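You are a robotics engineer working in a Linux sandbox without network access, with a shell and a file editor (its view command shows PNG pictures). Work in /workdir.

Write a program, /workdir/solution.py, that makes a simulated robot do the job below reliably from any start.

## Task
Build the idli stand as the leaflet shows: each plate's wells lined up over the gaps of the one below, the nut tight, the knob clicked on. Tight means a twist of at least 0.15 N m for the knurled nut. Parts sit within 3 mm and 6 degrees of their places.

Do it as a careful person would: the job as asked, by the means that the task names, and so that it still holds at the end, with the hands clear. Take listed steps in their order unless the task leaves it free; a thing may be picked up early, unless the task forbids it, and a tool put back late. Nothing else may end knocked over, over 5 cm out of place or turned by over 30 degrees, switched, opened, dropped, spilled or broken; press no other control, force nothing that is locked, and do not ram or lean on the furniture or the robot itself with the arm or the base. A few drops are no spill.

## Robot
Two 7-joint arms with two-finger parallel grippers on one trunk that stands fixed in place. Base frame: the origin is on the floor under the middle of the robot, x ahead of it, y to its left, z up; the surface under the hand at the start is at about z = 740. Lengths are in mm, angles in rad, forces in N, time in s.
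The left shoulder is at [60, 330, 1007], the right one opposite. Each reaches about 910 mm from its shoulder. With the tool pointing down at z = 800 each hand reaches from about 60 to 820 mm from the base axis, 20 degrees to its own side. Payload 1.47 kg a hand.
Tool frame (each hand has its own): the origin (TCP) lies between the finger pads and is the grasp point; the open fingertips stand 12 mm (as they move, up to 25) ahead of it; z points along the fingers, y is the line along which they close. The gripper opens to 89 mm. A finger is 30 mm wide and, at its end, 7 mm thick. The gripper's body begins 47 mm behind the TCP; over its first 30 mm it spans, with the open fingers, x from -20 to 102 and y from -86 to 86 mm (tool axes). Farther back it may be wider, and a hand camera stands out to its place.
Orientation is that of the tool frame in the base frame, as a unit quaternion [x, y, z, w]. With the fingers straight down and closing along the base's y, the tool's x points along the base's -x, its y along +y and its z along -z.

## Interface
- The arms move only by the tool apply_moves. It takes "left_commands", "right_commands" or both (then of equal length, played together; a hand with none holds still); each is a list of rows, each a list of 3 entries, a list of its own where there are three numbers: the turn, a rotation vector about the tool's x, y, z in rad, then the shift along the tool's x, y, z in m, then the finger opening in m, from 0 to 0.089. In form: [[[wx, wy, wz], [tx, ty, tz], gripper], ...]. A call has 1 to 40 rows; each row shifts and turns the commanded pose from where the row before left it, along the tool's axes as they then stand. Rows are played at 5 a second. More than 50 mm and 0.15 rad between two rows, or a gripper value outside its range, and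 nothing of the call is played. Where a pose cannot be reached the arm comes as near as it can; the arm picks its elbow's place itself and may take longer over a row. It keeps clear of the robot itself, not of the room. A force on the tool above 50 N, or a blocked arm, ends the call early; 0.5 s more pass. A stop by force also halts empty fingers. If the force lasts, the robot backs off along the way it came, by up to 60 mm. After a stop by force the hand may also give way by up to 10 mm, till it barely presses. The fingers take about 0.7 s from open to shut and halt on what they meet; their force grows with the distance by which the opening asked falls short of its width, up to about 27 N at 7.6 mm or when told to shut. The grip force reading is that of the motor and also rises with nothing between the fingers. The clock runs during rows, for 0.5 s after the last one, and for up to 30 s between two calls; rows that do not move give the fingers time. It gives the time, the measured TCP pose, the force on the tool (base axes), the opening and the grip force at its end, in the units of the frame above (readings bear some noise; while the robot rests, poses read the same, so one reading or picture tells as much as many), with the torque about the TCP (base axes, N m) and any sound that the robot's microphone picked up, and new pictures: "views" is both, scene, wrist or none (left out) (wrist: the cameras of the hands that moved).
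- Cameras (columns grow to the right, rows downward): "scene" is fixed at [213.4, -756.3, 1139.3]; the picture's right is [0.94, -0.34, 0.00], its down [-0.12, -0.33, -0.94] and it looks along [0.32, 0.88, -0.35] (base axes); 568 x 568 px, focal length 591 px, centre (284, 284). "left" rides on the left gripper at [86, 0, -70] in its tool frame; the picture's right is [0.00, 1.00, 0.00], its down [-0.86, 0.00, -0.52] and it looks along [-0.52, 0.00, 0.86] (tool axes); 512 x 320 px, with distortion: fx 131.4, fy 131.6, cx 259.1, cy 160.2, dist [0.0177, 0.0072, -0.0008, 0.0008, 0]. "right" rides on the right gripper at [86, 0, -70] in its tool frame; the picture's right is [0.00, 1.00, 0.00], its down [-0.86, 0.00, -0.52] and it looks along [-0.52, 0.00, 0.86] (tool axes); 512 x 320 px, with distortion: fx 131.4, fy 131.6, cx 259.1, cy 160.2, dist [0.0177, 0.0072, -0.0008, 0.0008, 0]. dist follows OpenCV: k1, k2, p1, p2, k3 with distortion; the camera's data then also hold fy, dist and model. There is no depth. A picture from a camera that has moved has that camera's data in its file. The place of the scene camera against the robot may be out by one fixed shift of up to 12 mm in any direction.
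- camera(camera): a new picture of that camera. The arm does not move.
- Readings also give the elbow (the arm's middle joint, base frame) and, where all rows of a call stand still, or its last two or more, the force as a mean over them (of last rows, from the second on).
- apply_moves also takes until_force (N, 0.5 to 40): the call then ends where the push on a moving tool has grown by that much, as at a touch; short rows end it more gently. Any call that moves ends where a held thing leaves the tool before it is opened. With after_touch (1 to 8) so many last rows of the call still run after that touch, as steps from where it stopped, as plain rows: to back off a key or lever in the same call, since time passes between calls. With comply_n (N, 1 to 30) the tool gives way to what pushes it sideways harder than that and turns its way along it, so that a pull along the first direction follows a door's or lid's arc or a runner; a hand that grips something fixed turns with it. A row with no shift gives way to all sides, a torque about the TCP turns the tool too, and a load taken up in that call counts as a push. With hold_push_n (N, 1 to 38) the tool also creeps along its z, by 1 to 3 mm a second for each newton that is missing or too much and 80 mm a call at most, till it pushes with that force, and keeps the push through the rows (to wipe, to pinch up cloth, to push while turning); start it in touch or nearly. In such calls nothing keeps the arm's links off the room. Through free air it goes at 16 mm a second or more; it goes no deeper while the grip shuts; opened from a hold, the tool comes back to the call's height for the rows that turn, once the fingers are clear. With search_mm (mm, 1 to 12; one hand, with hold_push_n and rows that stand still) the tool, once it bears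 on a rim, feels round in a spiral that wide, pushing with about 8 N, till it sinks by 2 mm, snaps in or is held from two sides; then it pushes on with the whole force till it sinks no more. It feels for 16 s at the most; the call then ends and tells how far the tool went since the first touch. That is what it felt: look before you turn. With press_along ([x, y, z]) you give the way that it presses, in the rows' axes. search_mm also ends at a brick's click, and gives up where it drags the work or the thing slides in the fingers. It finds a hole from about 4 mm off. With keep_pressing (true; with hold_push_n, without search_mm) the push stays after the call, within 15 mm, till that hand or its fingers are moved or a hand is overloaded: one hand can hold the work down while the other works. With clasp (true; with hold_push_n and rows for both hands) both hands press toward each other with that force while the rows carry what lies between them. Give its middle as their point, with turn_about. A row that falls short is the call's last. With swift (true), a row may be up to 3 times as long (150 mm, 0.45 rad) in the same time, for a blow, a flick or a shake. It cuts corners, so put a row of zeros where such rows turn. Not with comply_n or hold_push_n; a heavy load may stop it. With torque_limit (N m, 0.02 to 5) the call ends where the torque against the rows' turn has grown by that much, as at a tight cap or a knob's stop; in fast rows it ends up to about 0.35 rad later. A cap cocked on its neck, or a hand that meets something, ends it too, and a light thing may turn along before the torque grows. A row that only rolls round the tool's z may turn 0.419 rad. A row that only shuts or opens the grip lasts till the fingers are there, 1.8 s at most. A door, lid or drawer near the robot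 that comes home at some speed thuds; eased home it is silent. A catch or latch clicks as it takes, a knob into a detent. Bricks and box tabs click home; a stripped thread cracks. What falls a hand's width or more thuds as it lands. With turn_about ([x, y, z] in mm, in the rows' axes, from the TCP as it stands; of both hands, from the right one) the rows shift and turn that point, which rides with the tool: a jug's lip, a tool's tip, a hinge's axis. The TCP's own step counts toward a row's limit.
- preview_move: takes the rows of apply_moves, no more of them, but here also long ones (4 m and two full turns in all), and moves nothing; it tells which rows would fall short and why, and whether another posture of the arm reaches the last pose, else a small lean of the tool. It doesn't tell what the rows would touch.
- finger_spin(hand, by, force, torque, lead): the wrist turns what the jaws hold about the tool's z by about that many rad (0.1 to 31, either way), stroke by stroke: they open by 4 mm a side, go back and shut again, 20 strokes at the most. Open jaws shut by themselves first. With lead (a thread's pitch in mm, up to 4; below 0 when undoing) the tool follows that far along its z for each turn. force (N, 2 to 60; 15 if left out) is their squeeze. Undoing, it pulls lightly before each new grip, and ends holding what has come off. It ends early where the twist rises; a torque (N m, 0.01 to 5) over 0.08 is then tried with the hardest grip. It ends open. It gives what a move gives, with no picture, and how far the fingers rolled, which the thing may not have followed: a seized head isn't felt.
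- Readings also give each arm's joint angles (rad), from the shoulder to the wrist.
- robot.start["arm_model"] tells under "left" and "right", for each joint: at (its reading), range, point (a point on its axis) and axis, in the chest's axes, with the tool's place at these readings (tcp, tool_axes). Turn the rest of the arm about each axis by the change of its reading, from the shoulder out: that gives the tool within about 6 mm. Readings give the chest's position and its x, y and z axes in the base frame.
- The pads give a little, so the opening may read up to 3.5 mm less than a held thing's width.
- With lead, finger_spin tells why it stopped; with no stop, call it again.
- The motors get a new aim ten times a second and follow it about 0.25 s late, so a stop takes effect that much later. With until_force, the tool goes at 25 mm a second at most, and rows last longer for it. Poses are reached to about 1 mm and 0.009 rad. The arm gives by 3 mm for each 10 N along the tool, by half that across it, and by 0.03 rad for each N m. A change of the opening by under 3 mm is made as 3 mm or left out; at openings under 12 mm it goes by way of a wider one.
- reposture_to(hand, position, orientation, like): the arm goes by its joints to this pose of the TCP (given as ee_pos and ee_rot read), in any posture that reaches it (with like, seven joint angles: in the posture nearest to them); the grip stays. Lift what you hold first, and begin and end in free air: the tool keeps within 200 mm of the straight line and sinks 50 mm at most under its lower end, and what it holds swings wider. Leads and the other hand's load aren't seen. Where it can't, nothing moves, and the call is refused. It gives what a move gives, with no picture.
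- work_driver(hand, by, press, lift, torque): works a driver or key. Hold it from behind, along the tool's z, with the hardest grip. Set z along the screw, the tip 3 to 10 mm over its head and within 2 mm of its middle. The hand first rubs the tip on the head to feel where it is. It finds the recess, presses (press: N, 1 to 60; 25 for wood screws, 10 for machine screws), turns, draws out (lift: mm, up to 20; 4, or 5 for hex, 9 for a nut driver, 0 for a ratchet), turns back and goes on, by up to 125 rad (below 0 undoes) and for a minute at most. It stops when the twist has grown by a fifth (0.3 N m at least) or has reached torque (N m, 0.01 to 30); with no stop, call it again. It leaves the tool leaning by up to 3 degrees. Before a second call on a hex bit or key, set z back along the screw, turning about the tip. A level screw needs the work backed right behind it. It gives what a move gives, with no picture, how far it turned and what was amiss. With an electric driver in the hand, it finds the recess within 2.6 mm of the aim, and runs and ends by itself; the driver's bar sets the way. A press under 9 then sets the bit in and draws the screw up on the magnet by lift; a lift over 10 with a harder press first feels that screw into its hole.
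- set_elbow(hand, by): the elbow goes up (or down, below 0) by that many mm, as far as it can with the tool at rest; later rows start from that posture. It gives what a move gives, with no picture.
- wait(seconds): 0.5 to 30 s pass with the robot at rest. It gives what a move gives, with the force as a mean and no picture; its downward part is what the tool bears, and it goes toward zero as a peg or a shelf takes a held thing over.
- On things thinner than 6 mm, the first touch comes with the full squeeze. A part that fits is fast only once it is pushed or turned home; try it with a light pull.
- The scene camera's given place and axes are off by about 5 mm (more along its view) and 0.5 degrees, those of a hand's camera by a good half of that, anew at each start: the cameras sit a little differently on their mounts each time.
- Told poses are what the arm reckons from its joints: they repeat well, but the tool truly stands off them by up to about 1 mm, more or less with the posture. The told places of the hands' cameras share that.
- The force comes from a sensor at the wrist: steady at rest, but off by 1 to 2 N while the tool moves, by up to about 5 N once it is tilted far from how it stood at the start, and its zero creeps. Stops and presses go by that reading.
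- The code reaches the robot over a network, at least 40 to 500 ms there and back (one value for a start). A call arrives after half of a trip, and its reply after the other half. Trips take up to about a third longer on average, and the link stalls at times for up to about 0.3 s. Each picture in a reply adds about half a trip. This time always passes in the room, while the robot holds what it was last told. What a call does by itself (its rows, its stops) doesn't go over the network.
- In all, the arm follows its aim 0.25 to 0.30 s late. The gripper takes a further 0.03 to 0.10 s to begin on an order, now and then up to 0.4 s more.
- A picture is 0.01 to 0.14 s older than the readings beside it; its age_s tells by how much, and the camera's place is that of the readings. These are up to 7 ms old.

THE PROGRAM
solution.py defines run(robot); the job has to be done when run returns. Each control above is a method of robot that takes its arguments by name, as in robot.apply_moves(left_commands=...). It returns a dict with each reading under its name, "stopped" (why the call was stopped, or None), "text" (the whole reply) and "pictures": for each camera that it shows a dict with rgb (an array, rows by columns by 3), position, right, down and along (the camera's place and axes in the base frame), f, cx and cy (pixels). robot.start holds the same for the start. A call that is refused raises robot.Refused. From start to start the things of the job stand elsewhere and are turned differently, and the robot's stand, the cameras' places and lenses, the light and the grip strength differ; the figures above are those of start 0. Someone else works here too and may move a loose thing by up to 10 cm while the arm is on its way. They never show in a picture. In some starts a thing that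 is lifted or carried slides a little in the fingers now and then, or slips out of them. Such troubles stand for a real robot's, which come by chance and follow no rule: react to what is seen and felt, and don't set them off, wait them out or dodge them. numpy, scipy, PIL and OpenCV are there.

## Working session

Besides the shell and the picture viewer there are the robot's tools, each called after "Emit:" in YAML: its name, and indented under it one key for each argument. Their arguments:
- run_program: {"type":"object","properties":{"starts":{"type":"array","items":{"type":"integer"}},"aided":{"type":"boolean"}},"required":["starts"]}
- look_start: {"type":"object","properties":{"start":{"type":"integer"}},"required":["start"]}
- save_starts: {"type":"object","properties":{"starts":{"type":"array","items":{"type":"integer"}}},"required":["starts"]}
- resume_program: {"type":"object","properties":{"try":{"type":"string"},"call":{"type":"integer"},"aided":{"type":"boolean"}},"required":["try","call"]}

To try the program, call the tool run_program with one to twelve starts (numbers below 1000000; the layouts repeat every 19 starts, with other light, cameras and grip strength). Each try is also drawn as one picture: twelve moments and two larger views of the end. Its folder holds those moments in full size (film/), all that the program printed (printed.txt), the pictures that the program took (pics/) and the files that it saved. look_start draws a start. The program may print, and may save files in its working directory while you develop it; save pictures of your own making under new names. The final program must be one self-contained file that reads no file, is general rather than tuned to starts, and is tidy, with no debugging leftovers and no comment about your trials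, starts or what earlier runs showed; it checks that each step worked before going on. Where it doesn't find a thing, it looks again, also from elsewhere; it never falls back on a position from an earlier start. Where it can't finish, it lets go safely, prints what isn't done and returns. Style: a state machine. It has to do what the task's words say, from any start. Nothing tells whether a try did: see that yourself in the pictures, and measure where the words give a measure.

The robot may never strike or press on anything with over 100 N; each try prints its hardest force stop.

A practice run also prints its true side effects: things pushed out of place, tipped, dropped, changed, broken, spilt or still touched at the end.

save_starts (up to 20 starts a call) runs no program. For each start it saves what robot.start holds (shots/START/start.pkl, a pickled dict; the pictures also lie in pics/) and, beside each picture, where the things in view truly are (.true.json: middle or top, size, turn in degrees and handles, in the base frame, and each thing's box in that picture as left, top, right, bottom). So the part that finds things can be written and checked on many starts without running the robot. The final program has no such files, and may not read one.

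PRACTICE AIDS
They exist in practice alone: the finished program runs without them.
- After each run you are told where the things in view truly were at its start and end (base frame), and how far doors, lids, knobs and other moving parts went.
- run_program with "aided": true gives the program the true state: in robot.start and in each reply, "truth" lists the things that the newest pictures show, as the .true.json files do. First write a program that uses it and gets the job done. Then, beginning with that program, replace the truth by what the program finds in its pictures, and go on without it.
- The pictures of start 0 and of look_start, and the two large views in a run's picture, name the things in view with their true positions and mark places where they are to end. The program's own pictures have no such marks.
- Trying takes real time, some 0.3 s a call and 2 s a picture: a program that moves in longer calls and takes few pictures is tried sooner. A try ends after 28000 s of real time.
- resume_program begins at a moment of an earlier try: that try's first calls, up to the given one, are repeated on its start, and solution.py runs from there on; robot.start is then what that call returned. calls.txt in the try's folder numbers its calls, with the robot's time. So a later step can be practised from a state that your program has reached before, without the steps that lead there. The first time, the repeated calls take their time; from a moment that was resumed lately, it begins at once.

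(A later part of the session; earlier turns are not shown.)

```bash
cd /workdir/dev; cat m4_plan.py
```

```text
# ------------------------------------------------------------------------------------- world

class World:
    """What is known of the table."""

    def __init__(self):
        self.parts = []             # the loose ones
        self.stack = []             # the kinds that are on the rod
        self.spots = []             # flat places that discs have left
        self.stand = None           # its frame at z = 0, turned as the top plate is
        self.leaflet = self.ground = None
        self.front_x = np.inf       # nothing lay nearer to the table's front edge
        self.nut_tight = False

    @property
    def seat_z(self):
        return BOSS_Z + sum(kind.length for kind in self.stack)

    @property
    def top_disc(self):
        """The radius and the height of the stand's topmost disc."""
        heights = [BOSS_Z + sum(kind.length for kind in self.stack[:i]) + top.rim_z
                   for i, top in enumerate(self.stack) if top.hang]
        return (PLATE.radius, heights[-1]) if heights else (FOOT_RADIUS, TABLE_Z + 4)

    def rest_z(self, kind):
        """Where the next part comes to rest on the rod."""
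        return {NUT: THREAD_START_Z, KNOB: KNOB_REST_Z}.get(kind, self.seat_z)

    def stand_shape(self):
        """The rod and what lies on it from the top disc up, with the origin at seat_z."""
        shape, z = Shape(), 0.0
        for kind in reversed(self.stack):
            z -= kind.length
            loose = kind is KNOB or kind is NUT and not self.nut_tight
            shape += kind.shape.raised(self.rest_z(kind) - self.seat_z if loose else z)
            if kind.hang:
                break
        if KNOB not in self.stack:
            shape += Shape(((ROD_RADIUS, 0.0, ROD_TOP - 2 - self.seat_z),))
        return shape if self.stack else shape + FOOT.raised(-BOSS_Z)

    @property
    def wells_height(self):
        """The top plate's height above seat_z, or None where no plate shows."""
        if self.stack and HOOD not in self.stack:
            return -PLATE.length - SPACER.length * (self.stack[-1] is SPACER)
        return None

    def measure_stand(self, guess, views, spread):
        """The stand's frame near a guess, and the share of its outline that the pictures show."""
        shape, pose, wells = self.stand_shape(), guess @ shift(0, 0, self.seat_z), self.wells_height
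        pose, shown = fit(shape, pose, views, [spread, spread, 1.5, 0, 0, 0.03 * (wells is not None)])
        if wells is not None:
            pose, shown = fit(shape, best_yaw(pose, views, wells), views, [1.5, 1.5, 1, 0, 0, 0.04])
        return placed(pose, pose[:3, 3] * [1, 1, 0]), shown.mean()

    def find_stand(self, views):
        """The stand's frame in pictures from above, or None."""
        radius, z = self.top_disc
        places = [place for place in Ground(views, z).discs(radius) if self.clearance(place[None], 40, []) > 0]
        if self.stand is not None:
            places.insert(0, self.stand[:3, 3] + z * UP)
        rod = Shape(((ROD_RADIUS, self.seat_z, ROD_TOP - 2),)).raised(-ROD_TOP)
        best = 0.3, None
        for place in places[:9]:
            close = near_views(views, place)
            stand, shown = self.measure_stand(shift(*place[:2], 0), close, 3)
            if HOOD not in self.stack:
                shown = min(shown, 0.15 + support(rod, stand @ shift(0, 0, ROD_TOP), close).mean())
            best = max(best, (shown, stand), key=lambda found: found[0])
        return best[1]

    def fallen_discs(self, views):
        """Measurements of discs that lie by the stand or lean on it."""
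        rims = leaning_rims(views, self.stand[:3, 3], lambda points: self.clearance(points[..., None, :], 0, []) > 0)
        return [found for found in (measure_disc([rim], views) for rim in rims) if self.distance_of(found[-1]) > 50]

    def on_top(self, kind, views):
        """Small parts of a kind that lie on the stack's top disc."""
        floor = self.top_disc[1] - 2
        ground = Ground(views, floor + 8)
        places = ground.spots(ground.brass, 0.06) if kind is SPACER else ground.spots(ground.dark, 0.2)
        parts = [Part(kind, shift(*place[:2], floor)) for place in places]
        return [part for part in parts if 16 < self.distance_of(part) < PLATE.radius + 3][:1]

    def update(self, views):
        """Takes in pictures from above."""
        leaflet, wanted, fallen, perched = find_leaflet(views), STEPS[len(self.stack):], [], []
        self.leaflet = self.leaflet if leaflet is None else leaflet
        self.stand = self.find_stand(views)
        if self.stand is not None and self.ground and wanted:
            if wanted[0].hang:
                fallen = self.fallen_discs(views)
            else:
                perched = self.on_top(wanted[0], views)
        if self.leaflet is not None:
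            sheet = [(up * np.tan(LEAFLET_LEAN) - 6, along * (LEAFLET_WIDTH + 20), up)
                     for up in np.linspace(-3, LEAFLET_HEIGHT, 8) for along in np.linspace(-0.5, 0.5, 8)]
            for view in views:
                view.hide(apply(self.leaflet, sheet))
        if self.stand is not None:
            solids = [(FOOT_RADIUS + 4, TABLE_Z, TABLE_Z + 6), (16, TABLE_Z, ROD_TOP)]
            solids += [(PLATE.radius + 3, BOSS_Z - 4, self.top_disc[1] + 12 * len(perched))] if self.stack else []
            for view, (radius, *ends) in product(views, solids):
                view.hide(apply(self.stand, np.vstack([ring(radius, z, 24) for z in np.linspace(*ends, 6)])))
        self.ground = Ground(views, BOARD_Z + 8)
        before, self.parts = self.parts, perched + find_parts(self.ground, views, wanted, fallen)
        for part in self.parts:
            for old in before:
                if old.kind is part.kind and np.linalg.norm((old.middle - part.middle)[:2]) < 15:
                    part.blocked, part.doubt = old.blocked, max(part.doubt, old.doubt)
        if not before:
            self.front_x = min((part.middle[0] for part in self.parts if part.kind.hang), default=MAP_X[0])

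    def distance_of(self, part):
        """How far a part lies from the rod."""
        return np.linalg.norm((part.middle - self.stand[:3, 3])[:2])

    def is_stray(self, part):
        """Whether a part lies on the stack or close by it."""
        return self.distance_of(part) < PLATE.radius + part.kind.radius + 12

    def outward(self, part):
        return unit((part.middle - self.stand[:3, 3]) * [1, 1, 0])

    def way_out(self, part):
        """The level shift that takes a part out from under the stack's discs."""
        radius, z = self.top_disc
        edge = apply(part.pose, ring(part.kind.radius, part.kind.rim_z, 24)) - self.stand[:3, 3]
        nearest = np.hypot(edge[:, 0], edge[:, 1])[edge[:, 2] < z - 3].min(initial=np.inf)
        return self.outward(part) * max(radius + 6 - nearest, 0)

    def stand_pillars(self):
        if self.stand is None:
            return [(550, 100, 300, ROD_TOP + 20)]
        x, y = self.stand[:2, 3]
        disc_z = self.seat_z - sum(kind.length for kind in self.stack[-1:]) + 1
        top = (KNOB.radius, ROD_TOP + 20) if KNOB in self.stack else (ROD_RADIUS + 1, ROD_TOP)
        if self.stack and self.stack[-1].hang:
            return [(x, y, PLATE.radius + 1, disc_z), (x, y, 10, self.seat_z), (x, y, *top)]
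        return [(x, y, PLATE.radius + 1, disc_z - 9), (x, y, 12, self.seat_z), (x, y, *top)]

    def pillars(self, but=None):
        return [pillar for part in self.parts if part is not but for pillar in part.pillars()]

    def clearance(self, points, radii, pillars):
        """The least gap between balls and the leaflet or the pillars, for each set of balls."""
        gap = np.full(points.shape[:-1], 100.0)
        for x, y, radius, top in pillars:
            gap = np.minimum(gap, np.maximum(np.hypot(points[..., 0] - x, points[..., 1] - y) - radius,
                                             points[..., 2] - top))
        if self.leaflet is not None:
            back, along, up = np.moveaxis(apply(np.linalg.inv(self.leaflet), points), -1, 0)
            gap = np.minimum(gap, np.maximum.reduce([
                up * np.sin(LEAFLET_LEAN) - back * np.cos(LEAFLET_LEAN),
                np.abs(along) - LEAFLET_WIDTH / 2 - 10, up - LEAFLET_HEIGHT]) - 4)
        return (gap - radii).min(-1, initial=100)


# ---------------------------------------------------------------------------------- planning

TRAVEL_Z = 1030.0
PLAY = 14.0                 # how much wider than a part the fingers open
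RIM_WIDTH = 6.0             # what they allow for the rim of a disc
HOVER = 32.0                # how high it passes over the rod
BACK_OFF = shift(0, 0, -60)  # from a part that the fingers have let go
FACINGS = np.arange(24) * 15 * DEG
TOO_COSTLY = 3.0


def crowding(gap, wanted):
    """0 with the wanted gap to spare, 1 at a touch."""
    return np.clip(1 - gap / wanted, 0, 3) ** 2


def fingers(kind, lean, depth, lift):
    """The tool in a part's frame, with the far corner of the fingertips so deep beyond its axis."""
    tip_rise = 2 * FINGER_HALF_WIDTH * abs(np.sin(lean))
    rise = np.clip(depth * np.tan(lean), -tip_rise, tip_rise)
    return (shift(depth, 0, kind.grip_z + 0.75 + lift + rise) @ hand_pose(0, lean)
            @ shift(FINGER_HALF_WIDTH, 0, -finger_reach(kind.width)))


def grasps(part, for_rod, cramped):
    """Ways to take a part from above: its frame, the tool in that frame, and a cost."""
    kind = part.kind
    styles = [(37, 23, 0, 0.0)]
    if not kind.hang and tilt_of(part.pose) > 30 * DEG:
        styles += [(lean, depth, 2.5, 0.2 + abs(lean - 37) / 80 + 0.2 * (depth < 5))
                   for lean in (30, 37, 45, 53) + (() if for_rod else (70, 90))
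                   for depth in (kind.radius - 2, 15, 4)[:3 if cramped else 2]]
    elif not for_rod:
        styles += [(0, 15, 0, 0.1), (-37, 1, 0, 0.0), (-50, 1, 0, 0.1), (-58, 1, 0, 0.3)]
        if cramped:
            styles += [(lean, depth, lift, 0.04 * lift + 0.2 * (depth < 10)) for lean, depth, lift in
                       product((0, 15, 26), (5, 15), (0,) if kind.hang else (0, 3, 5.5))]
    elif not kind.hang:
        styles += [(37, 23, 2, 0.1)]
    poses = [] if part.overturned else [part.pose]
    if part.lying and kind is not KNOB:
        poses.append(part.pose @ about_middle(kind, turn("x", np.pi)))
    for pose in poses:
        downhill = bearing(-pose[2, :3])
        for facing, (lean, depth, lift, cost) in product(FACINGS[:1] if part.lying else FACINGS, styles):
            tool = fingers(kind, lean * DEG, depth, lift)
            if kind is PLATE:
                yield pose, turn("z", facing) @ tool, cost
            else:
                yield pose @ turn("z", downhill + facing), tool, cost


def at_rim(kind, slope, depth, play):
    """The tool in the frame of a disc's rim, sloping down to it, the lower finger so deep under it."""
    opening = RIM_WIDTH + PLAY
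    return (shift(-kind.radius, 0, -1) @ turn("y", np.pi / 2 + slope) @ turn("z", np.pi / 2)
            @ shift(0, opening / 2 - play, depth - finger_reach(opening)))


def pinches(part):
    """Ways to take a disc by its rim, a plate between its wells: its frame, the tool in that frame, and a cost."""
    styles = ((15, 14, 5, 0.0), (35, 14, 2.5, 0.1), (35, 9, 1, 0.25), (35, 5, 0, 0.45))
    for facing, (slope, depth, play, cost), roll in product(FACINGS, styles, (0, np.pi)):
        off = abs(wrap(facing, WELL_PITCH)) * (part.kind is PLATE)
        if off < 35 * DEG:
            tool = part.rim @ turn("z", facing) @ at_rim(part.kind, slope * DEG, depth, play) @ turn("z", roll)
            yield part.pose, np.linalg.inv(part.pose) @ tool, cost + 0.3 * (off > 20 * DEG)


def sideways(tool):
    return unit(tool[:3, 1] * [1, 1, 0])


def way_in(ready, skew, shoulder):
    """The way down to a part: a pose at travelling height, and three from which it is looked at.

    skew sets the first two looks aside; where the camera is over the fingers, they also stand back."""
    back = -100 * ready[:3, 2] * [1, 1, 0] * (ready[2, 0] > 0.1)
    first, second = (moved(ready, (skew + across) * sideways(ready) + back + 72 * UP) for across in (40, -40))
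    out = (first[:3, 3] - shoulder) * [1, 1, 0]
    entry = shoulder * [1, 1, 0] + TRAVEL_Z * UP + out * np.clip(600 / np.linalg.norm(out), 0.75, 1)
    return [placed(ready, entry), first, second, moved(ready, 22 * UP)]


def between(keys, counts):
    """So many even steps from each pose or point to the next."""
    return np.concatenate([blend(a, b, count) if np.ndim(a) == 2 else np.linspace(a, b, count + 1)[1:]
                           for a, b, count in zip(keys, keys[1:], counts)])


@dataclass
class Goal:
    """Where a part is to be put, on the rod or with its lowest point on a flat spot, and how it is held for that."""
    kind: Kind
    position: np.ndarray
    yaws: np.ndarray
    on_rod: bool

    lift = 55.0             # how high the part is carried; no higher, so that a fall is short

    @property
    def width(self):
        return self.kind.width

    def grasps(self, part, cramped):
        return grasps(part, self.on_rod, cramped)

    def ready(self, grasp, hold):
        """The pose from which the fingers go straight to the grasp."""
        return moved(grasp, 8 * ((grasp @ hold)[:3, 2] if self.kind.hang else UP))

    def settled(self, hold):
        """A hold after the fingers have shut and squared the part between them."""
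        return placed(swing(hold[:3, 2], unit(hold[:3, 2] * [1, 0, 1])) @ hold, hold[:3, 3] * [1, 0, 1])

    def tools(self, frame, hold):
        """The poses in which the tool may end with a part that was taken in this frame."""
        rest = frame if Part(self.kind, frame).lying and not self.on_rod else levelled(frame)
        height = 0.0 if self.on_rod else rest[2, 3] - Part(self.kind, rest).lowest
        return [placed(turn("z", yaw - yaw_of(rest)) @ rest, self.position + height * UP) @ np.linalg.inv(hold)
                for yaw in self.yaws]

    def way_down(self, tool):
        """The poses that lead down to the tool's last one."""
        heights = ROD_TOP - self.position[2] + np.array([HOVER, 0]) if self.on_rod else (self.lift, self.lift - 35)
        return [moved(tool, height * UP) for height in (*heights, 0)]


class RimGoal(Goal):
    """A flat spot for a disc that is taken by its rim, and laid there with its hub up."""
    lift = 135.0
    width = RIM_WIDTH

    def grasps(self, part, cramped):
        return pinches(part)

    def ready(self, grasp, hold):
        normal = (grasp @ hold)[:3, 2]
        return moved(grasp, 22 * unit(np.cross(normal, np.cross(normal, grasp[:3, 2]))))

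    def settled(self, hold):
        rim = hold @ shift(0, 0, self.kind.rim_z)
        outward = self.kind.radius * unit(np.cross(rim[:3, 2], np.cross(rim[:3, 2], UP)))
        flat = swing(rim[:3, 2], np.sign(rim[:3, 2] * [0, 1, 0]))
        return shift(*(rim[:3, 3] + outward) * [1, 0, 1]) @ flat @ shift(*-rim[:3, 3] - outward) @ hold
< truncated lines 308-357 >
...an arm to follow tool paths from postures, and the postures in which it ends."""
        track, miss = arm.model.follow(np.array(starts), np.array(paths))
        strain, links = arm.model.strain(track), arm.model.link_balls(track)
        pillars = self.world.stand_pillars() + [column for other, column in self.columns.items() if other is not arm]
        gap = np.minimum(self.world.clearance(links, 65, pillars), links[..., 2].min(-1) - 830)
        costs = strain.max(1) + 0.3 * strain.mean(1) + crowding(gap.min(1), 25)
        return np.where((miss < 0.004) & (costs < 1.4), costs, np.inf), track[:, -1]

    def postures(self, arm, path):
        """The ways for an arm to follow a path: (cost, first posture, last posture)."""
        ends = arm.model.postures(path[-1], 3)
        if not ends:
            return []
        keys = [path[-1], *path[::-1]]
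        back = between(keys, [int(apart(a, b)[0] / 90) + 1 for a, b in zip(keys, keys[1:])])
        return [way for way in zip(*self.efforts(arm, ends, [back] * len(ends)), ends) if way[0] < np.inf]

    def placings(self, arm, part, frame, hold, goal, known):
        """The tool poses in which a held part can end at a goal: (pose, cost of crowding, ways down)."""
        found = []
        for tool in goal.tools(frame, hold):
            key = (arm.side, *np.rint(tool[:3, :3] * 50).flat, *np.rint(tool[:3, 3]))
            if key not in known:
                path, balls = goal.way_down(tool), gripper_balls(goal.width + PLAY / 2)
                cost = (self.floor_cost(tool, balls) + crowding(self.room(path, balls, self.world.pillars(but=part)), 8)
                        + crowding(self.room(path, balls, self.world.stand_pillars()), 2 if goal.on_rod else 15))
                known[key] = cost, self.postures(arm, [tool @ BACK_OFF] + path) if cost < 1 else []
            if known[key][1]:
                found.append((tool, *known[key]))
        return found

    def hazard(self, part, points):
        """How bad a fall from each of some points would be: high, on to other things or by the table's edge."""
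        world = self.world
        below = (points * [1, 1, 0] + TABLE_Z * UP)[..., None, :]
        gap = world.clearance(below, part.kind.radius, world.pillars(but=part) + world.stand_pillars())
        brink = world.front_x + 70 * (not part.kind.hang) - points[..., 0]
        return (0.3 + np.clip(1 - gap / 30, 0, 2) + np.clip(brink / 30, 0, 3)) * (points[..., 2] - TABLE_Z) / 100

    def tracks(self, part, start, goal):
        """The safest level lines for a part's middle: (risk, bend, end).  For the rod they end beside the stand."""
        stand, near = np.append(self.world.stand[:2, 3], start[2]), part.kind.radius + PLATE.radius + 12
        ends = [np.append(goal.position[:2], start[2])]
        if goal.on_rod:
            ends = stand + np.vstack([ring(near + more, 0, 16) for more in (4, 45, 90)])
        found = []
        for end in ends:
            aside, high = unit(np.cross(UP, end - start)), (ROD_TOP + HOVER - start[2]) * UP
            onward = [end + high, stand + high] if goal.on_rod else [end, end]
            lines = np.array([between([start, start, (start + end) / 2 + bend * aside, end, *onward], [1, 6, 6, 2, 6])
                              for bend in (0, 60, -60, 130, -130, 210, -210)])
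            lengths = np.linalg.norm(np.diff(lines, axis=1), axis=2)
            risks = (self.hazard(part, (lines[:, 1:] + lines[:, :-1]) / 2) * lengths).sum(1) / 1500
            passing = np.linalg.norm(lines[:, :13] - stand, axis=2).min(1)
            risks[passing < min(near, np.linalg.norm(start - stand) - 2)] = np.inf
            found += [(risks[i], lines[i, 6], end) for i in np.argsort(risks)[:1 if goal.on_rod else 4]]
        return sorted((track for track in found if track[0] < np.inf), key=lambda track: track[0])[:12]

    def carry(self, arm, q, part, tool, hold, goal, known):
        """The best way to a goal for a part that is held in this posture and pose, or None."""
        kind, pillars = part.kind, self.world.pillars(but=part) + self.world.stand_pillars()
        middle = hold @ shift(0, 0, kind.length / 2)
        rim = apply(hold, ring(kind.radius - 10, (kind.length - kind.hang) / 2, 16))
        balls = np.vstack([gripper_balls(goal.width), np.column_stack([rim, np.full(16, 18 if kind is KNOB else 12)])])
        placings = sorted(self.placings(arm, part, tool @ hold, hold, goal, known), key=lambda placing: (
            placing[1] + min(cost + 0.15 * np.abs(first - q).max() for cost, first, _ in placing[2])))[:8]
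        for higher in (0, 45):
            start, plans = moved(tool @ middle, higher * UP), []
            for (risk, bend, foot), (last, cost, _) in product(self.tracks(part, start[:3, 3], goal), placings):
                way, end = goal.way_down(last), last @ middle
                frames = [start, placed(blend(start, end, 2)[0], bend), placed(end, foot),
                          placed(end, np.append(foot[:2], (way[0] @ middle)[2, 3]))]
                keys = list(frames @ np.linalg.inv(middle))
                plans.append(Carry(risk + cost + 0.05 * apart(tool, last)[1] + apart(keys[-1], way[0])[0] / 600, keys, way))
            if not plans:
                continue
            paths = np.array([between([tool, *plan.keys, *plan.way_down, plan.way_down[-1] @ BACK_OFF],
                                      [1, 5, 5, 3, 3, 1, 2, 1]) for plan in plans])
            spare = min(12, max(self.room([tool], balls, pillars), 1))
            costs = (np.array([plan.cost for plan in plans]) + self.efforts(arm, [q] * len(paths), paths)[0]
                     + 2 * crowding(self.room(paths[:, 1:17], balls, pillars), spare))
            if costs.min() < TOO_COSTLY - 1:
                return replace(plans[costs.argmin()], cost=costs.min())
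        return None

    def grasp_cost(self, arm, part, goal, grasp, hold, skew):
        """What a grasp costs for coming near the table or the things round the part."""
        balls, loose = gripper_balls(goal.width + PLAY), self.world.pillars(but=part)
        cost = sum(0.7 * (np.cos(facing_of(grasp) - facing) ** 2 > 0.7) for facing in part.blocked)
        if not part.kind.hang and 0 < tilt_of(part.pose) < 30 * DEG and not self.world.is_stray(part):
            loose.append((*(part.middle - 14 * unit(part.pose[:3, 2] * [1, 1, 0]))[:2], 7, part.lowest + 9))
        ready = goal.ready(grasp, hold)
        keys = way_in(ready, skew, arm.model.shoulder)
        path = np.concatenate([*np.linspace(keys[:-1], keys[1:], 9), [ready, grasp]])
        spare = np.clip(self.world.distance_of(part) - PLATE.radius - part.kind.radius - 15, 2, 20)
        return (cost + self.floor_cost(path[-2:], balls) + crowding(self.room(path, balls, loose), 5)
                + crowding(self.room(path, balls, self.world.stand_pillars()), spare))

    def picks(self, arm, part, goal, known):
        """The better ways for this arm to take a part, each with a guess at the cost of placing it."""
        found, bound = [], TOO_COSTLY
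        for frame, tool, style in goal.grasps(part, self.world.distance_of(part) < part.kind.radius + 110):
            grasp, hold = frame @ tool, np.linalg.inv(tool)
            cost, skew = min((style + self.grasp_cost(arm, part, goal, grasp, hold, skew) + abs(skew) / 400, skew)
                             for skew in (0, 40, -40))
            if cost > bound:
                continue
            path = way_in(goal.ready(grasp, hold), skew, arm.model.shoulder) + [grasp]
            for effort, *postures in self.postures(arm, path):
                guess = min((crowded + more + 0.15 * np.abs(first - postures[1]).max()
                             for _, crowded, ways in self.placings(arm, part, frame, hold, goal, known)
                             for more, first, _ in ways), default=np.inf)
                if cost + effort + guess < bound:
                    found.append((guess, Pick(arm, part, hold, grasp, skew, postures, goal, cost + effort)))
                    bound = min(bound, cost + effort + guess + 0.5)
        return found

    def rod_goal(self, kind):
        world = self.world
        yaws = FACINGS
        if kind is PLATE and world.stack:
            yaws = yaw_of(world.stand) + (np.arange(3) + 0.5) * WELL_PITCH
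        return Goal(kind, world.stand[:3, 3] + world.rest_z(kind) * UP, yaws, True)

    def home_goal(self, part, sort):
        """The place where a part lies or lay, moved clear of the stack."""
        world = self.world
        place = part.middle + world.outward(part) * max(part.kind.radius + PLATE.radius + 6 - world.distance_of(part), 0)
        floor = world.ground.at(world.ground.floor, place + ring(0.7 * part.kind.radius, 0, 8)).max()
        return sort(part.kind, np.append(place[:2], floor), FACINGS, False)

    def spot_goals(self, part, sort):
        """The free spots, those nearest to the robot's middle first, and last the part's own."""
        goals = [sort(part.kind, spot, FACINGS, False) for spot in sorted(self.world.spots, key=lambda spot: np.hypot(*spot[:2]))]
        things = [(x, y, radius, np.inf) for x, y, radius, _ in self.world.pillars(but=part) + self.world.stand_pillars()]
        return [goal for goal in goals + [self.home_goal(part, sort)]
                if self.world.clearance(goal.position[None], max(part.kind.radius + 2, 40), things) > -6]

    def best_pick(self, parts, goal, busy):
        """The best way for either arm to take one of these parts to a goal, or None."""
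        known, guesses, best = {}, [], (np.inf, None)
        for part in parts:
            risk = min((track[0] for track in self.tracks(part, part.middle + goal.lift * UP, goal)), default=1.0)
            for arm in self.arms:
                if np.linalg.norm(part.middle - arm.model.shoulder) < 950:
                    dislike = part.doubt + 0.1 * (arm is not busy) + 0.3 * tilt_of(part.pose)
                    guesses += [(pick.cost + guess + risk + dislike, dislike, pick)
                                for guess, pick in self.picks(arm, part, goal, known)]
        for n, (guess, dislike, pick) in enumerate(sorted(guesses, key=lambda entry: entry[0])[:30]):
            if guess > best[0] or n > 5 and guess > best[0] - 0.3:
                break
            lifted = moved(pick.grasp, self.world.way_out(pick.part) + goal.lift * UP)
            carry = self.carry(pick.arm, pick.postures[1], pick.part, lifted, goal.settled(pick.hold), goal, known)
            if carry and pick.cost + carry.cost + dislike < best[0]:
                best = pick.cost + carry.cost + dislike, replace(pick, cost=pick.cost + carry.cost)
        return best[1]

    def choose(self, kind, busy):
        """How to go on with a part of this kind; one that has fallen by the stand is taken first."""
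        parts = [part for part in self.world.parts if part.kind is kind]
        strays = [part for part in parts if self.world.is_stray(part) and part.doubt < 1]
        return self.choose_among(strays, busy) or self.choose_among([part for part in parts if part not in strays], busy)

    def choose_among(self, parts, busy):
        """The way to take one of some parts: straight to the rod, or first to a handier spot."""
        best = self.best_pick(parts, self.rod_goal(parts[0].kind), busy) if parts else None
        if best and best.cost < 1.9:
            return best
        for sort, part in product((Goal, RimGoal), sorted(parts, key=lambda part: part.doubt)):
            if sort is RimGoal and (best or not part.kind.hang):
                break
            for goal in self.spot_goals(part, sort):
                if np.linalg.norm(goal.position - part.middle) > 30 or part.lying or part.overturned:
                    first = self.best_pick([part], goal, busy)
                    if first and (not best or first.cost + 0.5 < best.cost):
                        return first
        return best

    def lookout(self, arm, view, direction):
        """The posture in which a camera on one side of the stand sees most of what lies round it, or None."""
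        stand = self.world.stand[:3, 3]
        eye, round_it = stand + 150 * heading(direction) + 1070 * UP, stand + np.vstack([ring(far, 780, 12) for far in (50, 130)])
        tools = [placed(hand_pose(facing, lean * DEG) @ MOUNT, eye) @ np.linalg.inv(MOUNT)
                 for facing, lean in product(FACINGS[::2], (-15, 5, 25, 40))]
        shares = [sample(view.open, view.project(apply(view.tool @ np.linalg.inv(tool), round_it))[None]).mean() for tool in tools]
        options = [(0.3 * arm.model.strain(q) + 0.03 * np.abs(q - arm.joints).max() - share, q)
                   for tool, share in zip(tools, shares) if share > 0.6 and self.room([tool], gripper_balls(89), []) > 30
                   for q in arm.model.postures(tool, 2)]
        return min(options, key=lambda option: option[0], default=(0, None))[1]

    def retreat(self, arm):
        """The poses that take an empty hand out from among the things, up to travelling height."""
        start, ways = arm.aim, []
        inward = unit((arm.model.shoulder - start[:3, 3]) * [1, 1, 0])
        for back, pull, share in product((40, 0), (0, 70, 160), (0, 0.5, 1)):
            out = start @ shift(0, 0, -back)
            top = swing(out[:3, 2], unit((1 - share) * out[:3, 2] - share * UP)) @ out
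            top = placed(top, np.append((out[:3, 3] + pull * inward)[:2], max(ROD_TOP + 85, out[2, 3])))
            ways.append((0.2 * (not back) + pull / 2000 + 0.05 * share, [out, moved(out, 25 * UP), top]))
        paths = np.array([between([start, *keys], [2, 1, 8]) for _, keys in ways])
        gaps = self.room(paths[:, 2:], gripper_balls(arm.opening), self.world.pillars() + self.world.stand_pillars())
        efforts = np.minimum(self.efforts(arm, [arm.joints] * len(ways), paths)[0], 2)
        return ways[np.argmin([cost for cost, _ in ways] + efforts + 2 * crowding(gaps, 12))][1]

    def routes(self, arm, q):
        """Lists of postures that lead an empty hand to one in free air, the roomiest first."""
        model, start = arm.model, arm.joints
        pillars, middle, rated = self.world.pillars() + self.world.stand_pillars(), (start + q) / 2, []
        for via in (middle, middle - [0, 0.25, 0, 0, 0, 0, 0], middle - [0, 0.5, 0, 0.3, 0, 0, 0],
                    np.array([middle[0], -0.4, middle[2], 1.9, 0, 1.5, middle[6]])):
            line = np.vstack([np.linspace(start, via, 14), np.linspace(via, q, 14)])
            tool = model.frames(line)[1]
            gap = min(self.room(tool[1:], gripper_balls(arm.opening), pillars),
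                      tool[:, 2, 3].min() - min(870, tool[0, 2, 3] - 10),
                      self.world.clearance(model.link_balls(line), 65, pillars).min())
            rated.append((min(gap, 25), [q] if via is middle else [via, q]))
        return [route for gap, route in sorted(rated, key=lambda pair: -pair[0]) if gap > 0]
```

```bash
cd /workdir/dev; cat m1_arm.py m2_hand.py m3_view.py m3_fit.py
```

```text
# ------------------------------------------------------------------------------------- arms

UPPER_ARM = np.array([52.5, 0.0, 293.0])
FOREARM = np.array([-77.5, 0.0, 342.5])
WRIST_OFFSET = np.array([-76.0, 0.0, 97.0])
FLANGE_TO_TOOL = shift(0, 0, 149.8) @ turn("z", np.pi)
STRAIGHT_ELBOW = np.arctan2(UPPER_ARM[0], UPPER_ARM[2]) - np.arctan2(FOREARM[0], FOREARM[2])
FINGER_HALF_WIDTH = 15.0


def finger_reach(opening):
    """How far the fingertips stand ahead of the tool's origin."""
    return np.interp(opening, (20, 30, 40, 60, 89), (25.5, 25.2, 24.3, 21.3, 12.6))


def gripper_balls(opening):
    """Balls (x, y, z, radius) that fill out the gripper, in its own axes."""
    tip, side = finger_reach(opening), opening / 2
    balls = []
    for sign in (-1, 1):
        for x in (-11.5, 0, 11.5):
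            balls += [(x, sign * (side + 3.5), tip - z, 3.5) for z in (3.5, 12)]
        balls += [(x, sign * (side + 7), tip - z, 8) for x in (-8, 8) for z in (24, 42)]
        balls += [(0, sign * (side + 38), -52, 13), (0, sign * 28, -70, 26), (0, sign * 18, -115, 36)]
    balls += [(-42, 0, -102, 19), (-42, 0, -120, 19), (88, 0, -84, 20), (60, 0, -115, 14), (0, 0, -170, 48)]
    return np.array(balls, float)


class Kinematics:
    """The model of one arm, for many postures at a time."""

    def __init__(self, start, side):
        model = start["arm_model"][side]
        self.shoulder = np.add(start["chest position"], model["point"][0])
        self.roll = np.sign(model["axis"][0][2])
        self.limits = np.array(model["range"])
        self.limits[3] = STRAIGHT_ELBOW + 0.1, self.limits[3, 1] - 0.1

    def frames(self, q):
        """The frames of the seven joints, and the tool's pose."""
        pose, joints = shift(*self.shoulder), []
        for i, link in enumerate((None, None, None, UPPER_ARM, FOREARM, None, WRIST_OFFSET)):
            if link is not None:
                pose = pose @ shift(*link)
            pose = pose @ (turn("y", q[..., i]) if i % 2 else turn("z", self.roll * q[..., i]))
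            joints.append(pose)
        return np.stack(joints, -3), pose @ FLANGE_TO_TOOL

    def jacobian(self, joints, tool):
        axes = np.where(np.arange(7)[:, None] % 2, joints[..., :3, 1], self.roll * joints[..., :3, 2])
        levers = (tool[..., None, :3, 3] - joints[..., :3, 3]) / 500
        return np.swapaxes(np.concatenate([np.cross(axes, levers), axes], -1), -1, -2)

    def postures(self, tool, count):
        """The easiest few postures that reach a pose."""
        q7 = np.tile(np.linspace(-2.9, 2.9, 59), 2)
        hand = tool @ np.linalg.inv(FLANGE_TO_TOOL) @ turn("z", -self.roll * q7) @ shift(*-WRIST_OFFSET)
        span = hand[:, :3, 3] - self.shoulder
        upper, fore = np.linalg.norm(UPPER_ARM), np.linalg.norm(FOREARM)
        with np.errstate(invalid="ignore", divide="ignore"):
            bend = np.arccos(((span ** 2).sum(1) - upper ** 2 - fore ** 2) / (2 * upper * fore))
            q4 = bend + STRAIGHT_ELBOW
            local = unit(UPPER_ARM @ turn("y", q4)[:, :3, :3] + FOREARM)
            seen = np.einsum("nji,nj->ni", hand[:, :3, :3], unit(span))
            spread = np.arccos(local[:, 2] / np.hypot(seen[:, 0], seen[:, 2]))
        q6 = wrap(np.repeat([1, -1], len(q7) // 2) * spread - np.arctan2(seen[:, 0], seen[:, 2]))
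        before = hand @ turn("y", -q6)
        seen = np.einsum("nji,nj->ni", before[:, :3, :3], span)
        q5 = wrap(np.arctan2(local[:, 1], local[:, 0]) - np.arctan2(seen[:, 1], seen[:, 0]))
        top = before @ turn("z", -q5) @ turn("y", -q4)
        q1, q3 = np.arctan2(top[:, 1, 2], top[:, 0, 2]), np.arctan2(top[:, 2, 1], -top[:, 2, 0])
        q2 = np.arccos(np.clip(top[:, 2, 2], -1, 1))
        flip = np.abs(q1) + np.abs(q3) > np.pi
        q = np.stack([self.roll * wrap(q1 + np.pi * flip), np.where(flip, -q2, q2),
                      self.roll * wrap(q3 + np.pi * flip), q4, self.roll * q5, q6, q7], -1)
        q = q[np.isfinite(q).all(1)]
        strain, best = self.strain(q), []
        for i in np.argsort(strain):
            if strain[i] < 1 and len(best) < count and all(np.abs(q[i] - b).max() > 0.4 for b in best):
                best.append(q[i])
        return best

    def follow(self, q, paths):
        """The postures along tool paths when the joints move least, and each path's worst miss."""
        track, miss = [], np.zeros(len(q))
        for goal in np.swapaxes(paths, 0, 1):
            for _ in range(3):
                joints, tool = self.frames(q)
                spin = np.cross(tool[:, :3, :3], goal[:, :3, :3], axis=1).sum(2) / 2
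                error = np.hstack([(goal[:, :3, 3] - tool[:, :3, 3]) / 500, spin])
                jac = self.jacobian(joints, tool)
                pull = np.linalg.solve(jac @ np.swapaxes(jac, 1, 2) + 1e-4 * np.eye(6), error[..., None])
                q = np.clip(q + (jac * pull).sum(1), *self.limits.T)
            track.append(q)
            miss = np.maximum(miss, np.linalg.norm(error, axis=1))
        return np.stack(track, 1), miss

    def strain(self, q):
        """About 0 in an easy posture; 1 at a joint's end, a singularity or a low elbow."""
        joints, tool = self.frames(q)
        margin = np.minimum(q - self.limits[:, 0], self.limits[:, 1] - q).min(-1)
        jac = self.jacobian(joints, tool)
        weakest = np.sqrt(np.abs(np.linalg.eigvalsh(jac @ np.swapaxes(jac, -1, -2))[..., 0]))
        span = unit(joints[..., 4, :3, 3] - self.shoulder)
        upright = (unit(np.cross(span, joints[..., 3, :3, 3] - self.shoulder)) * unit(np.cross(span, UP))).sum(-1)
        return (np.maximum(0, (0.5 - margin) / 0.46) ** 2 + np.maximum(0, (0.2 - weakest) / 0.17) ** 2
                + 0.8 * (1 - upright))

    def link_balls(self, q):
        """The middles of balls of radius 65 that fill out the forearm and the wrist."""
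        joints, _ = self.frames(q)
        elbow, wrist, flange = (joints[..., i, :3, 3] for i in (3, 4, 6))
        return np.stack([elbow, flange, (wrist + flange) / 2]
                        + [wrist + share * (elbow - wrist) for share in (0, 0.2, 0.4, 0.7)], -2)


class Arm:
    """One arm of the robot: its moves and its newest readings."""

    def __init__(self, robot, side):
        self.robot, self.side = robot, side
        self.model = Kinematics(robot.start, side)
        self.reply = robot.start
        self.aim = self.pose
        self.gap = 89.0
        self.mount = MOUNT
        self.parked = False
        self.load = None            # the kind of part that it holds
        self.heard = ""
        self.rod_offset = 0.0       # how far beyond the place where its camera sees it the rod is met

    def read(self, name):
        return np.array(self.reply[f"{self.side}_{name}"], float)

    @property
    def pose(self):
        out = shift(*self.read("ee_pos"))
        out[:3, :3] = Rotation.from_quat(self.read("ee_rot")).as_matrix()
        return out

    @property
    def joints(self):
        return self.read("joint angles")

    @property
    def opening(self):
        return float(self.read("opening"))

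    def holds(self, kind):
        return self.gap == 0 and -5 < self.opening - kind.width < 3

    def note(self, reply, aim):
        """Takes in the reply to a move, and makes sure that a held part is still there."""
        self.reply = reply
        self.aim = self.pose if reply["stopped"] else aim
        self.heard += str(reply.get("heard") or "")
        if self.load and not self.holds(self.load):
            lost, self.load = self.load, None
            raise Trouble(f"the {lost.name} has left the fingers")

    def view(self):
        picture = self.reply["pictures"][self.side]
        axes = np.transpose([picture[axis] for axis in ("right", "down", "along")])
        camera = np.eye(4)
        camera[:3, :3] = Rotation.from_matrix(axes).as_matrix()
        return View(picture, placed(camera @ np.linalg.inv(MOUNT), self.read("ee_pos")), self.mount, self.opening)

    def play(self, poses, **options):
        """Sends the tool through these poses, one row each; tells whether nothing stopped it."""
        poses = list(poses)
        while poses:
            batch, poses = poses[:40], poses[40:]
            steps = np.linalg.inv([self.aim] + batch[:-1]) @ batch
            rows = [[Rotation.from_matrix(step[:3, :3]).as_rotvec().tolist(), (step[:3, 3] / 1000).tolist(),
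                     self.gap / 1000] for step in steps]
            extra = {key: value for key, value in options.items() if key != "views" or not poses}
            self.note(self.robot.apply_moves(**{f"{self.side}_commands": rows}, **extra), batch[-1])
            if self.reply["stopped"]:
                return False
        return True

    def steps(self, keys, stride):
        poses, last = [], self.aim
        for key in keys:
            distance, angle = apart(last, key)
            poses += list(blend(last, key, int(max(distance / stride, angle / 0.11)) + 1))
            last = key
        return poses

    def move(self, *keys, stride=25.0, **options):
        """A move through free air."""
        for _ in range(2):
            poses = self.steps(keys, stride)
            if not self.play(poses + [poses[-1]] * 2, **options):
                raise Trouble(f"the {self.side} arm was stopped: {self.reply['stopped']}")
            distance, angle = apart(self.pose, self.aim)
            if distance < 3 and angle < 0.025:
                return
            self.aim, keys = self.pose, keys[-1:]
        raise Trouble(f"the {self.side} arm fell short")

    def look(self, *keys, stride=25.0):
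        self.move(*(keys or [self.aim]), stride=stride, views="wrist")
        if self.side not in self.reply["pictures"]:
            self.reply["pictures"] = self.robot.camera(camera=self.side)["pictures"]
        return self.view()

    def home_in(self, goal):
        """Comes down to a pose in three steps, making up for the arm's sideways error after each."""
        error = np.zeros(3)
        for height, stride, gain in ((6, 10, 1.0), (3, 2, 1.0), (0, 2, 0.5)):
            self.move(moved(goal, height * UP - error), stride=stride)
            error += gain * (self.pose - goal)[:3, 3] * [1, 1, 0]
        return moved(goal, -error)

    def feel(self, goal, force, stride):
        """A slow move that ends at a touch; tells whether there was one."""
        return not self.play(self.steps([goal], stride), until_force=force)

    def grip(self, gap):
        self.gap, self.load = gap, None
        self.play([self.aim] * 2)

    def take(self, kind):
        """Shuts the fingers on a part."""
        self.grip(0)
        if not self.holds(kind):
            raise Trouble(f"the fingers missed the {kind.name}")
        self.load = kind

    def spin(self, **options):
        self.reply = self.robot.finger_spin(hand=self.side, **options)
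        self.aim, self.gap = self.pose, self.opening

    def reposture(self, q):
        """Goes to a posture along the straight line between the joint angles."""
        start = self.joints
        pieces = int(np.abs(q - start).max() / 1.0) + 1
        for share in np.arange(1, pieces + 1) / pieces:
            like = start + share * (q - start)
            pose = self.model.frames(like)[1]
            self.parked = False
            self.note(self.robot.reposture_to(
                hand=self.side, position=pose[:3, 3].tolist(),
                orientation=Rotation.from_matrix(pose[:3, :3]).as_quat().tolist(), like=like.tolist()), pose)
            if self.reply["stopped"]:
                raise Trouble(f"the {self.side} arm was stopped: {self.reply['stopped']}")


# ---------------------------------------------------------------------------------- pictures

MOUNT = shift(86, 0, -69.5) @ turn("y", -31.15 * DEG) @ turn("z", np.pi / 2)

# Edges of the open gripper as its camera sees them: two ends in the tool's axes, for the side y > 0.
GRIPPER_EDGES = np.array([
    [(-14.6, 44.4, 6.0), (-14.6, 44.4, -20.0)],
    [(10.0, 44.5, 12.1), (-10.0, 44.5, 12.1)],
    [(14.9, 51.5, -2.0), (14.9, 51.5, 9.0)],
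    [(14.4, 46.8, 11.9), (14.4, 49.0, 11.9)],
    [(7.3, 67.4, -35.9), (7.6, 74.1, -43.1)],
    [(24.2, 1.3, -45.6), (23.9, 18.0, -45.5)]])


def gripper_solids(opening):
    """The corners of convex pieces that hold the gripper."""
    side, tip = opening / 2, finger_reach(opening)
    finger = [(x, y, z) for x in (-16, 16) for y, z in
              ((side - 1, tip + 1), (side + 8, tip + 1), (side - 1, tip - 42), (side + 11, tip - 42))]
    link = [(x, y, z) for x in (-16, 20) for y, z in
            ((side, tip - 40), (side + 28, tip - 44), (side + 34, tip - 70), (50, -85), (10, -70))]
    body = [(x, y, z) for x in (0, 26) for y, z in ((0, -45), (45, -45), (45, -75), (0, -75))]
    return [np.multiply(corners, (1, sign, 1)) for corners in (finger, link, body) for sign in (1, -1)]


class View:
    """One picture of a hand camera, and where it was taken from."""

    def __init__(self, picture, tool, mount, opening):
        self.tool, self.pose = tool, tool @ mount
        self.rgb = cv2.GaussianBlur(picture["rgb"].astype(np.float32), (0, 0), 0.6)
        self.focal = np.array([picture["f"], picture["fy"]])
        self.centre = np.array([picture["cx"], picture["cy"]])
        self.distortion = picture["dist"]
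        self.open = np.ones(self.rgb.shape[:2], np.float32)
        for corners in gripper_solids(opening):
            self.hide(apply(tool, corners))

    @property
    def eye(self):
        return self.pose[:3, 3]

    def project(self, points):
        local = (points - self.eye) @ self.pose[:3, :3]
        x, y = np.moveaxis(np.clip(local[..., :2] / np.maximum(local[..., 2:], 1e-3), -4, 4), -1, 0)
        k1, k2, p1, p2, k3 = self.distortion
        r2 = x * x + y * y
        gain = 1 + r2 * (k1 + r2 * (k2 + r2 * k3))
        return self.centre + self.focal * np.stack([x * gain + 2 * p1 * x * y + p2 * (r2 + 2 * x * x),
                                                    y * gain + 2 * p2 * x * y + p1 * (r2 + 2 * y * y)], -1)

    def glare(self):
        """From 0 to 1, how far each pixel lies in a wide patch that is too bright to show its colour."""
        blown = (self.rgb[..., 1] > 248).astype(np.float32)
        return np.clip(4 * cv2.GaussianBlur(blown, (0, 0), 14) - 0.8, 0, 1)

    def hide(self, corners):
        """Marks the pixels that a convex solid covers as of no use."""
        ahead = corners[(corners - self.eye) @ self.pose[:3, 2] > 1]
        if len(ahead) > 2:
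            pixels = np.round(self.project(ahead).clip(-2000, 2000)).astype(np.int32)
            cv2.fillConvexPoly(self.open, cv2.convexHull(pixels), 0)


def sample(image, pixels):
    """The values of an image at a grid of pixels; zero outside it."""
    return cv2.remap(image, pixels.astype(np.float32), None, cv2.INTER_LINEAR, borderMode=cv2.BORDER_CONSTANT)


# ------------------------------------------------------------------------- fitting outlines

OPPONENT = np.array([[0.33, 0.33, 0.33], [0.9, -0.9, 0.0], [0.0, -0.7, 0.7]], np.float32).T
PIXEL_STEP = 0.5


class Edges:
    """The edges that a picture shows across an outline, within some pixels of it."""

    def __init__(self, view, pose, outline, reach):
        points, tangents = outline(apply(np.linalg.inv(pose), [view.eye])[0])
        pixels = view.project(apply(pose, points))
        along = unit(view.project(apply(pose, points + 0.1 * tangents)) - pixels)
        normal = along[:, ::-1] * [1, -1]
        self.offsets = np.arange(-reach, reach + 0.01, PIXEL_STEP)
        line = pixels[:, None] + np.arange(-reach - 1, reach + 1.01, PIXEL_STEP)[:, None] * normal[:, None]
        colour = sum(sample(view.rgb, line + step * along[:, None]) for step in (-0.8, 0, 0.8)) / 3
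        slope = np.linalg.norm((colour[:, 2:] - colour[:, :-2]) @ OPPONENT, axis=2)
        slope /= colour.mean((1, 2))[:, None] + 25
        before, here, after = slope[:, :-2], slope[:, 1:-1], slope[:, 2:]
        in_sight = ndimage.minimum_filter1d(sample(view.open, line), 5)[:, 2:-2] > 0.99
        peaks = in_sight & (here > before) & (here >= after)
        seen = in_sight[:, len(self.offsets) // 2]
        moves = np.array([view.project(apply(pose @ twist(step), points)) - pixels for step in 1e-3 * np.eye(6)])
        self.strength = (peaks * here ** 2 / (here ** 2 + 0.05 ** 2))[seen]
        self.weight = (peaks * np.sqrt(here))[seen]
        self.places = (self.offsets + PIXEL_STEP * (after - before) / np.maximum(4 * here - 2 * before - 2 * after, 1e-6))[seen]
        self.jacobian = 1e3 * (moves * normal).sum(2).T[seen]
        self.pixels, self.normal = pixels[seen], normal[seen]

    def nearest(self, tolerance):
        """For each point of the outline, the offset of its edge and how far that can be trusted."""
        closeness = np.exp(-0.5 * np.clip(self.places / tolerance, -9, 9) ** 2)
        best = np.arange(len(closeness)), (closeness * self.strength * self.weight).argmax(1)
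        trust = (closeness * self.strength)[best]
        return self.places[best] * (trust > 0), trust


def support(outline, pose, views, tolerance=1.0):
    """For each view, the share of an outline that lies on edges."""
    edges = [Edges(view, pose, outline, 3) for view in views]
    return np.array([e.nearest(tolerance)[1].sum() / (len(e.jacobian) + 3) for e in edges])


def likeliest_step(edges, spread):
    """The change of pose that puts an outline on the most edges, by narrowing random draws."""
    table = ndimage.gaussian_filter1d(np.vstack([e.strength for e in edges]), 0.9 / PIXEL_STEP, mode="constant")
    table = np.pad(table, ((0, 0), (1, 1)))
    jacobian = np.vstack([e.jacobian for e in edges]) / PIXEL_STEP
    dice, rows = np.random.default_rng(0), np.arange(len(table))
    best = np.zeros((1, 6))
    for scale in (1, 0.4, 0.2, 0.1):
        steps = np.vstack([best, best[dice.integers(len(best), size=1500)] + scale * spread * dice.normal(size=(1500, 6))])
        columns = np.clip(np.rint(steps @ jacobian.T).astype(int) + table.shape[1] // 2, 0, table.shape[1] - 1)
        score = table[rows, columns].mean(1) - 0.0008 * ((steps / np.maximum(spread, 1e-9)) ** 2).sum(1)
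        best = steps[np.argsort(-score)[:40]]
    return best[0]


def fit(outline, pose, views, spread):
    """The pose near a guess at which an outline lies on edges, and for each view the share that does.

    spread tells how far the guess may be out along and about its own axes."""
    spread, total = np.asarray(spread, float), np.zeros(6)
    for scale, reach in ((1, 14), (0.35, 6)):
        edges = [Edges(view, pose, outline, reach) for view in views]
        if sum(len(e.jacobian) for e in edges) < 10:
            return pose, np.zeros(len(views))
        step = likeliest_step(edges, scale * spread)
        pose, total = pose @ twist(step), total + step
    for tolerance in (1.2, 1.0, 0.8, 0.8):
        edges = [Edges(view, pose, outline, 3) for view in views]
        offset, trust = map(np.concatenate, zip(*[e.nearest(tolerance) for e in edges]))
        jacobian = np.vstack([e.jacobian for e in edges]) * spread
        weighted = jacobian.T * trust / 0.7 ** 2
        step = spread * np.linalg.solve(weighted @ jacobian + np.eye(6), weighted @ offset - total / np.maximum(spread, 1e-9))
        pose, total = pose @ twist(step), total + step
    return pose, support(outline, pose, views)


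def best_fit(fits):
    return max(fits, key=lambda found: found[1].mean())


def segments(ends, spacing):
    """Points along straight edges, and their directions."""
    pieces = [np.linspace(a, b, int(np.linalg.norm(b - a) / spacing) + 2) for a, b in ends]
    return np.vstack(pieces), np.vstack([np.tile(unit(p[-1] - p[0]), (len(p), 1)) for p in pieces])


def calibrate(views):
    """A camera's true seat on the gripper, from the edges of the open fingers in its pictures."""
    views = [copy(view) for view in views]
    for view in views:
        view.pose, view.open = MOUNT, np.pad(np.ones_like(view.open)[2:-2, 2:-2], 2)
    edges = segments(apply(np.linalg.inv(MOUNT), np.vstack([GRIPPER_EDGES, GRIPPER_EDGES * [1, -1, 1]])), 1.0)
    seen_at, _ = fit(lambda eye: edges, MOUNT, views, [1.8, 1.8, 3.6, 0.004, 0.004, 0.004])
    return MOUNT @ np.linalg.inv(seen_at) @ MOUNT
```

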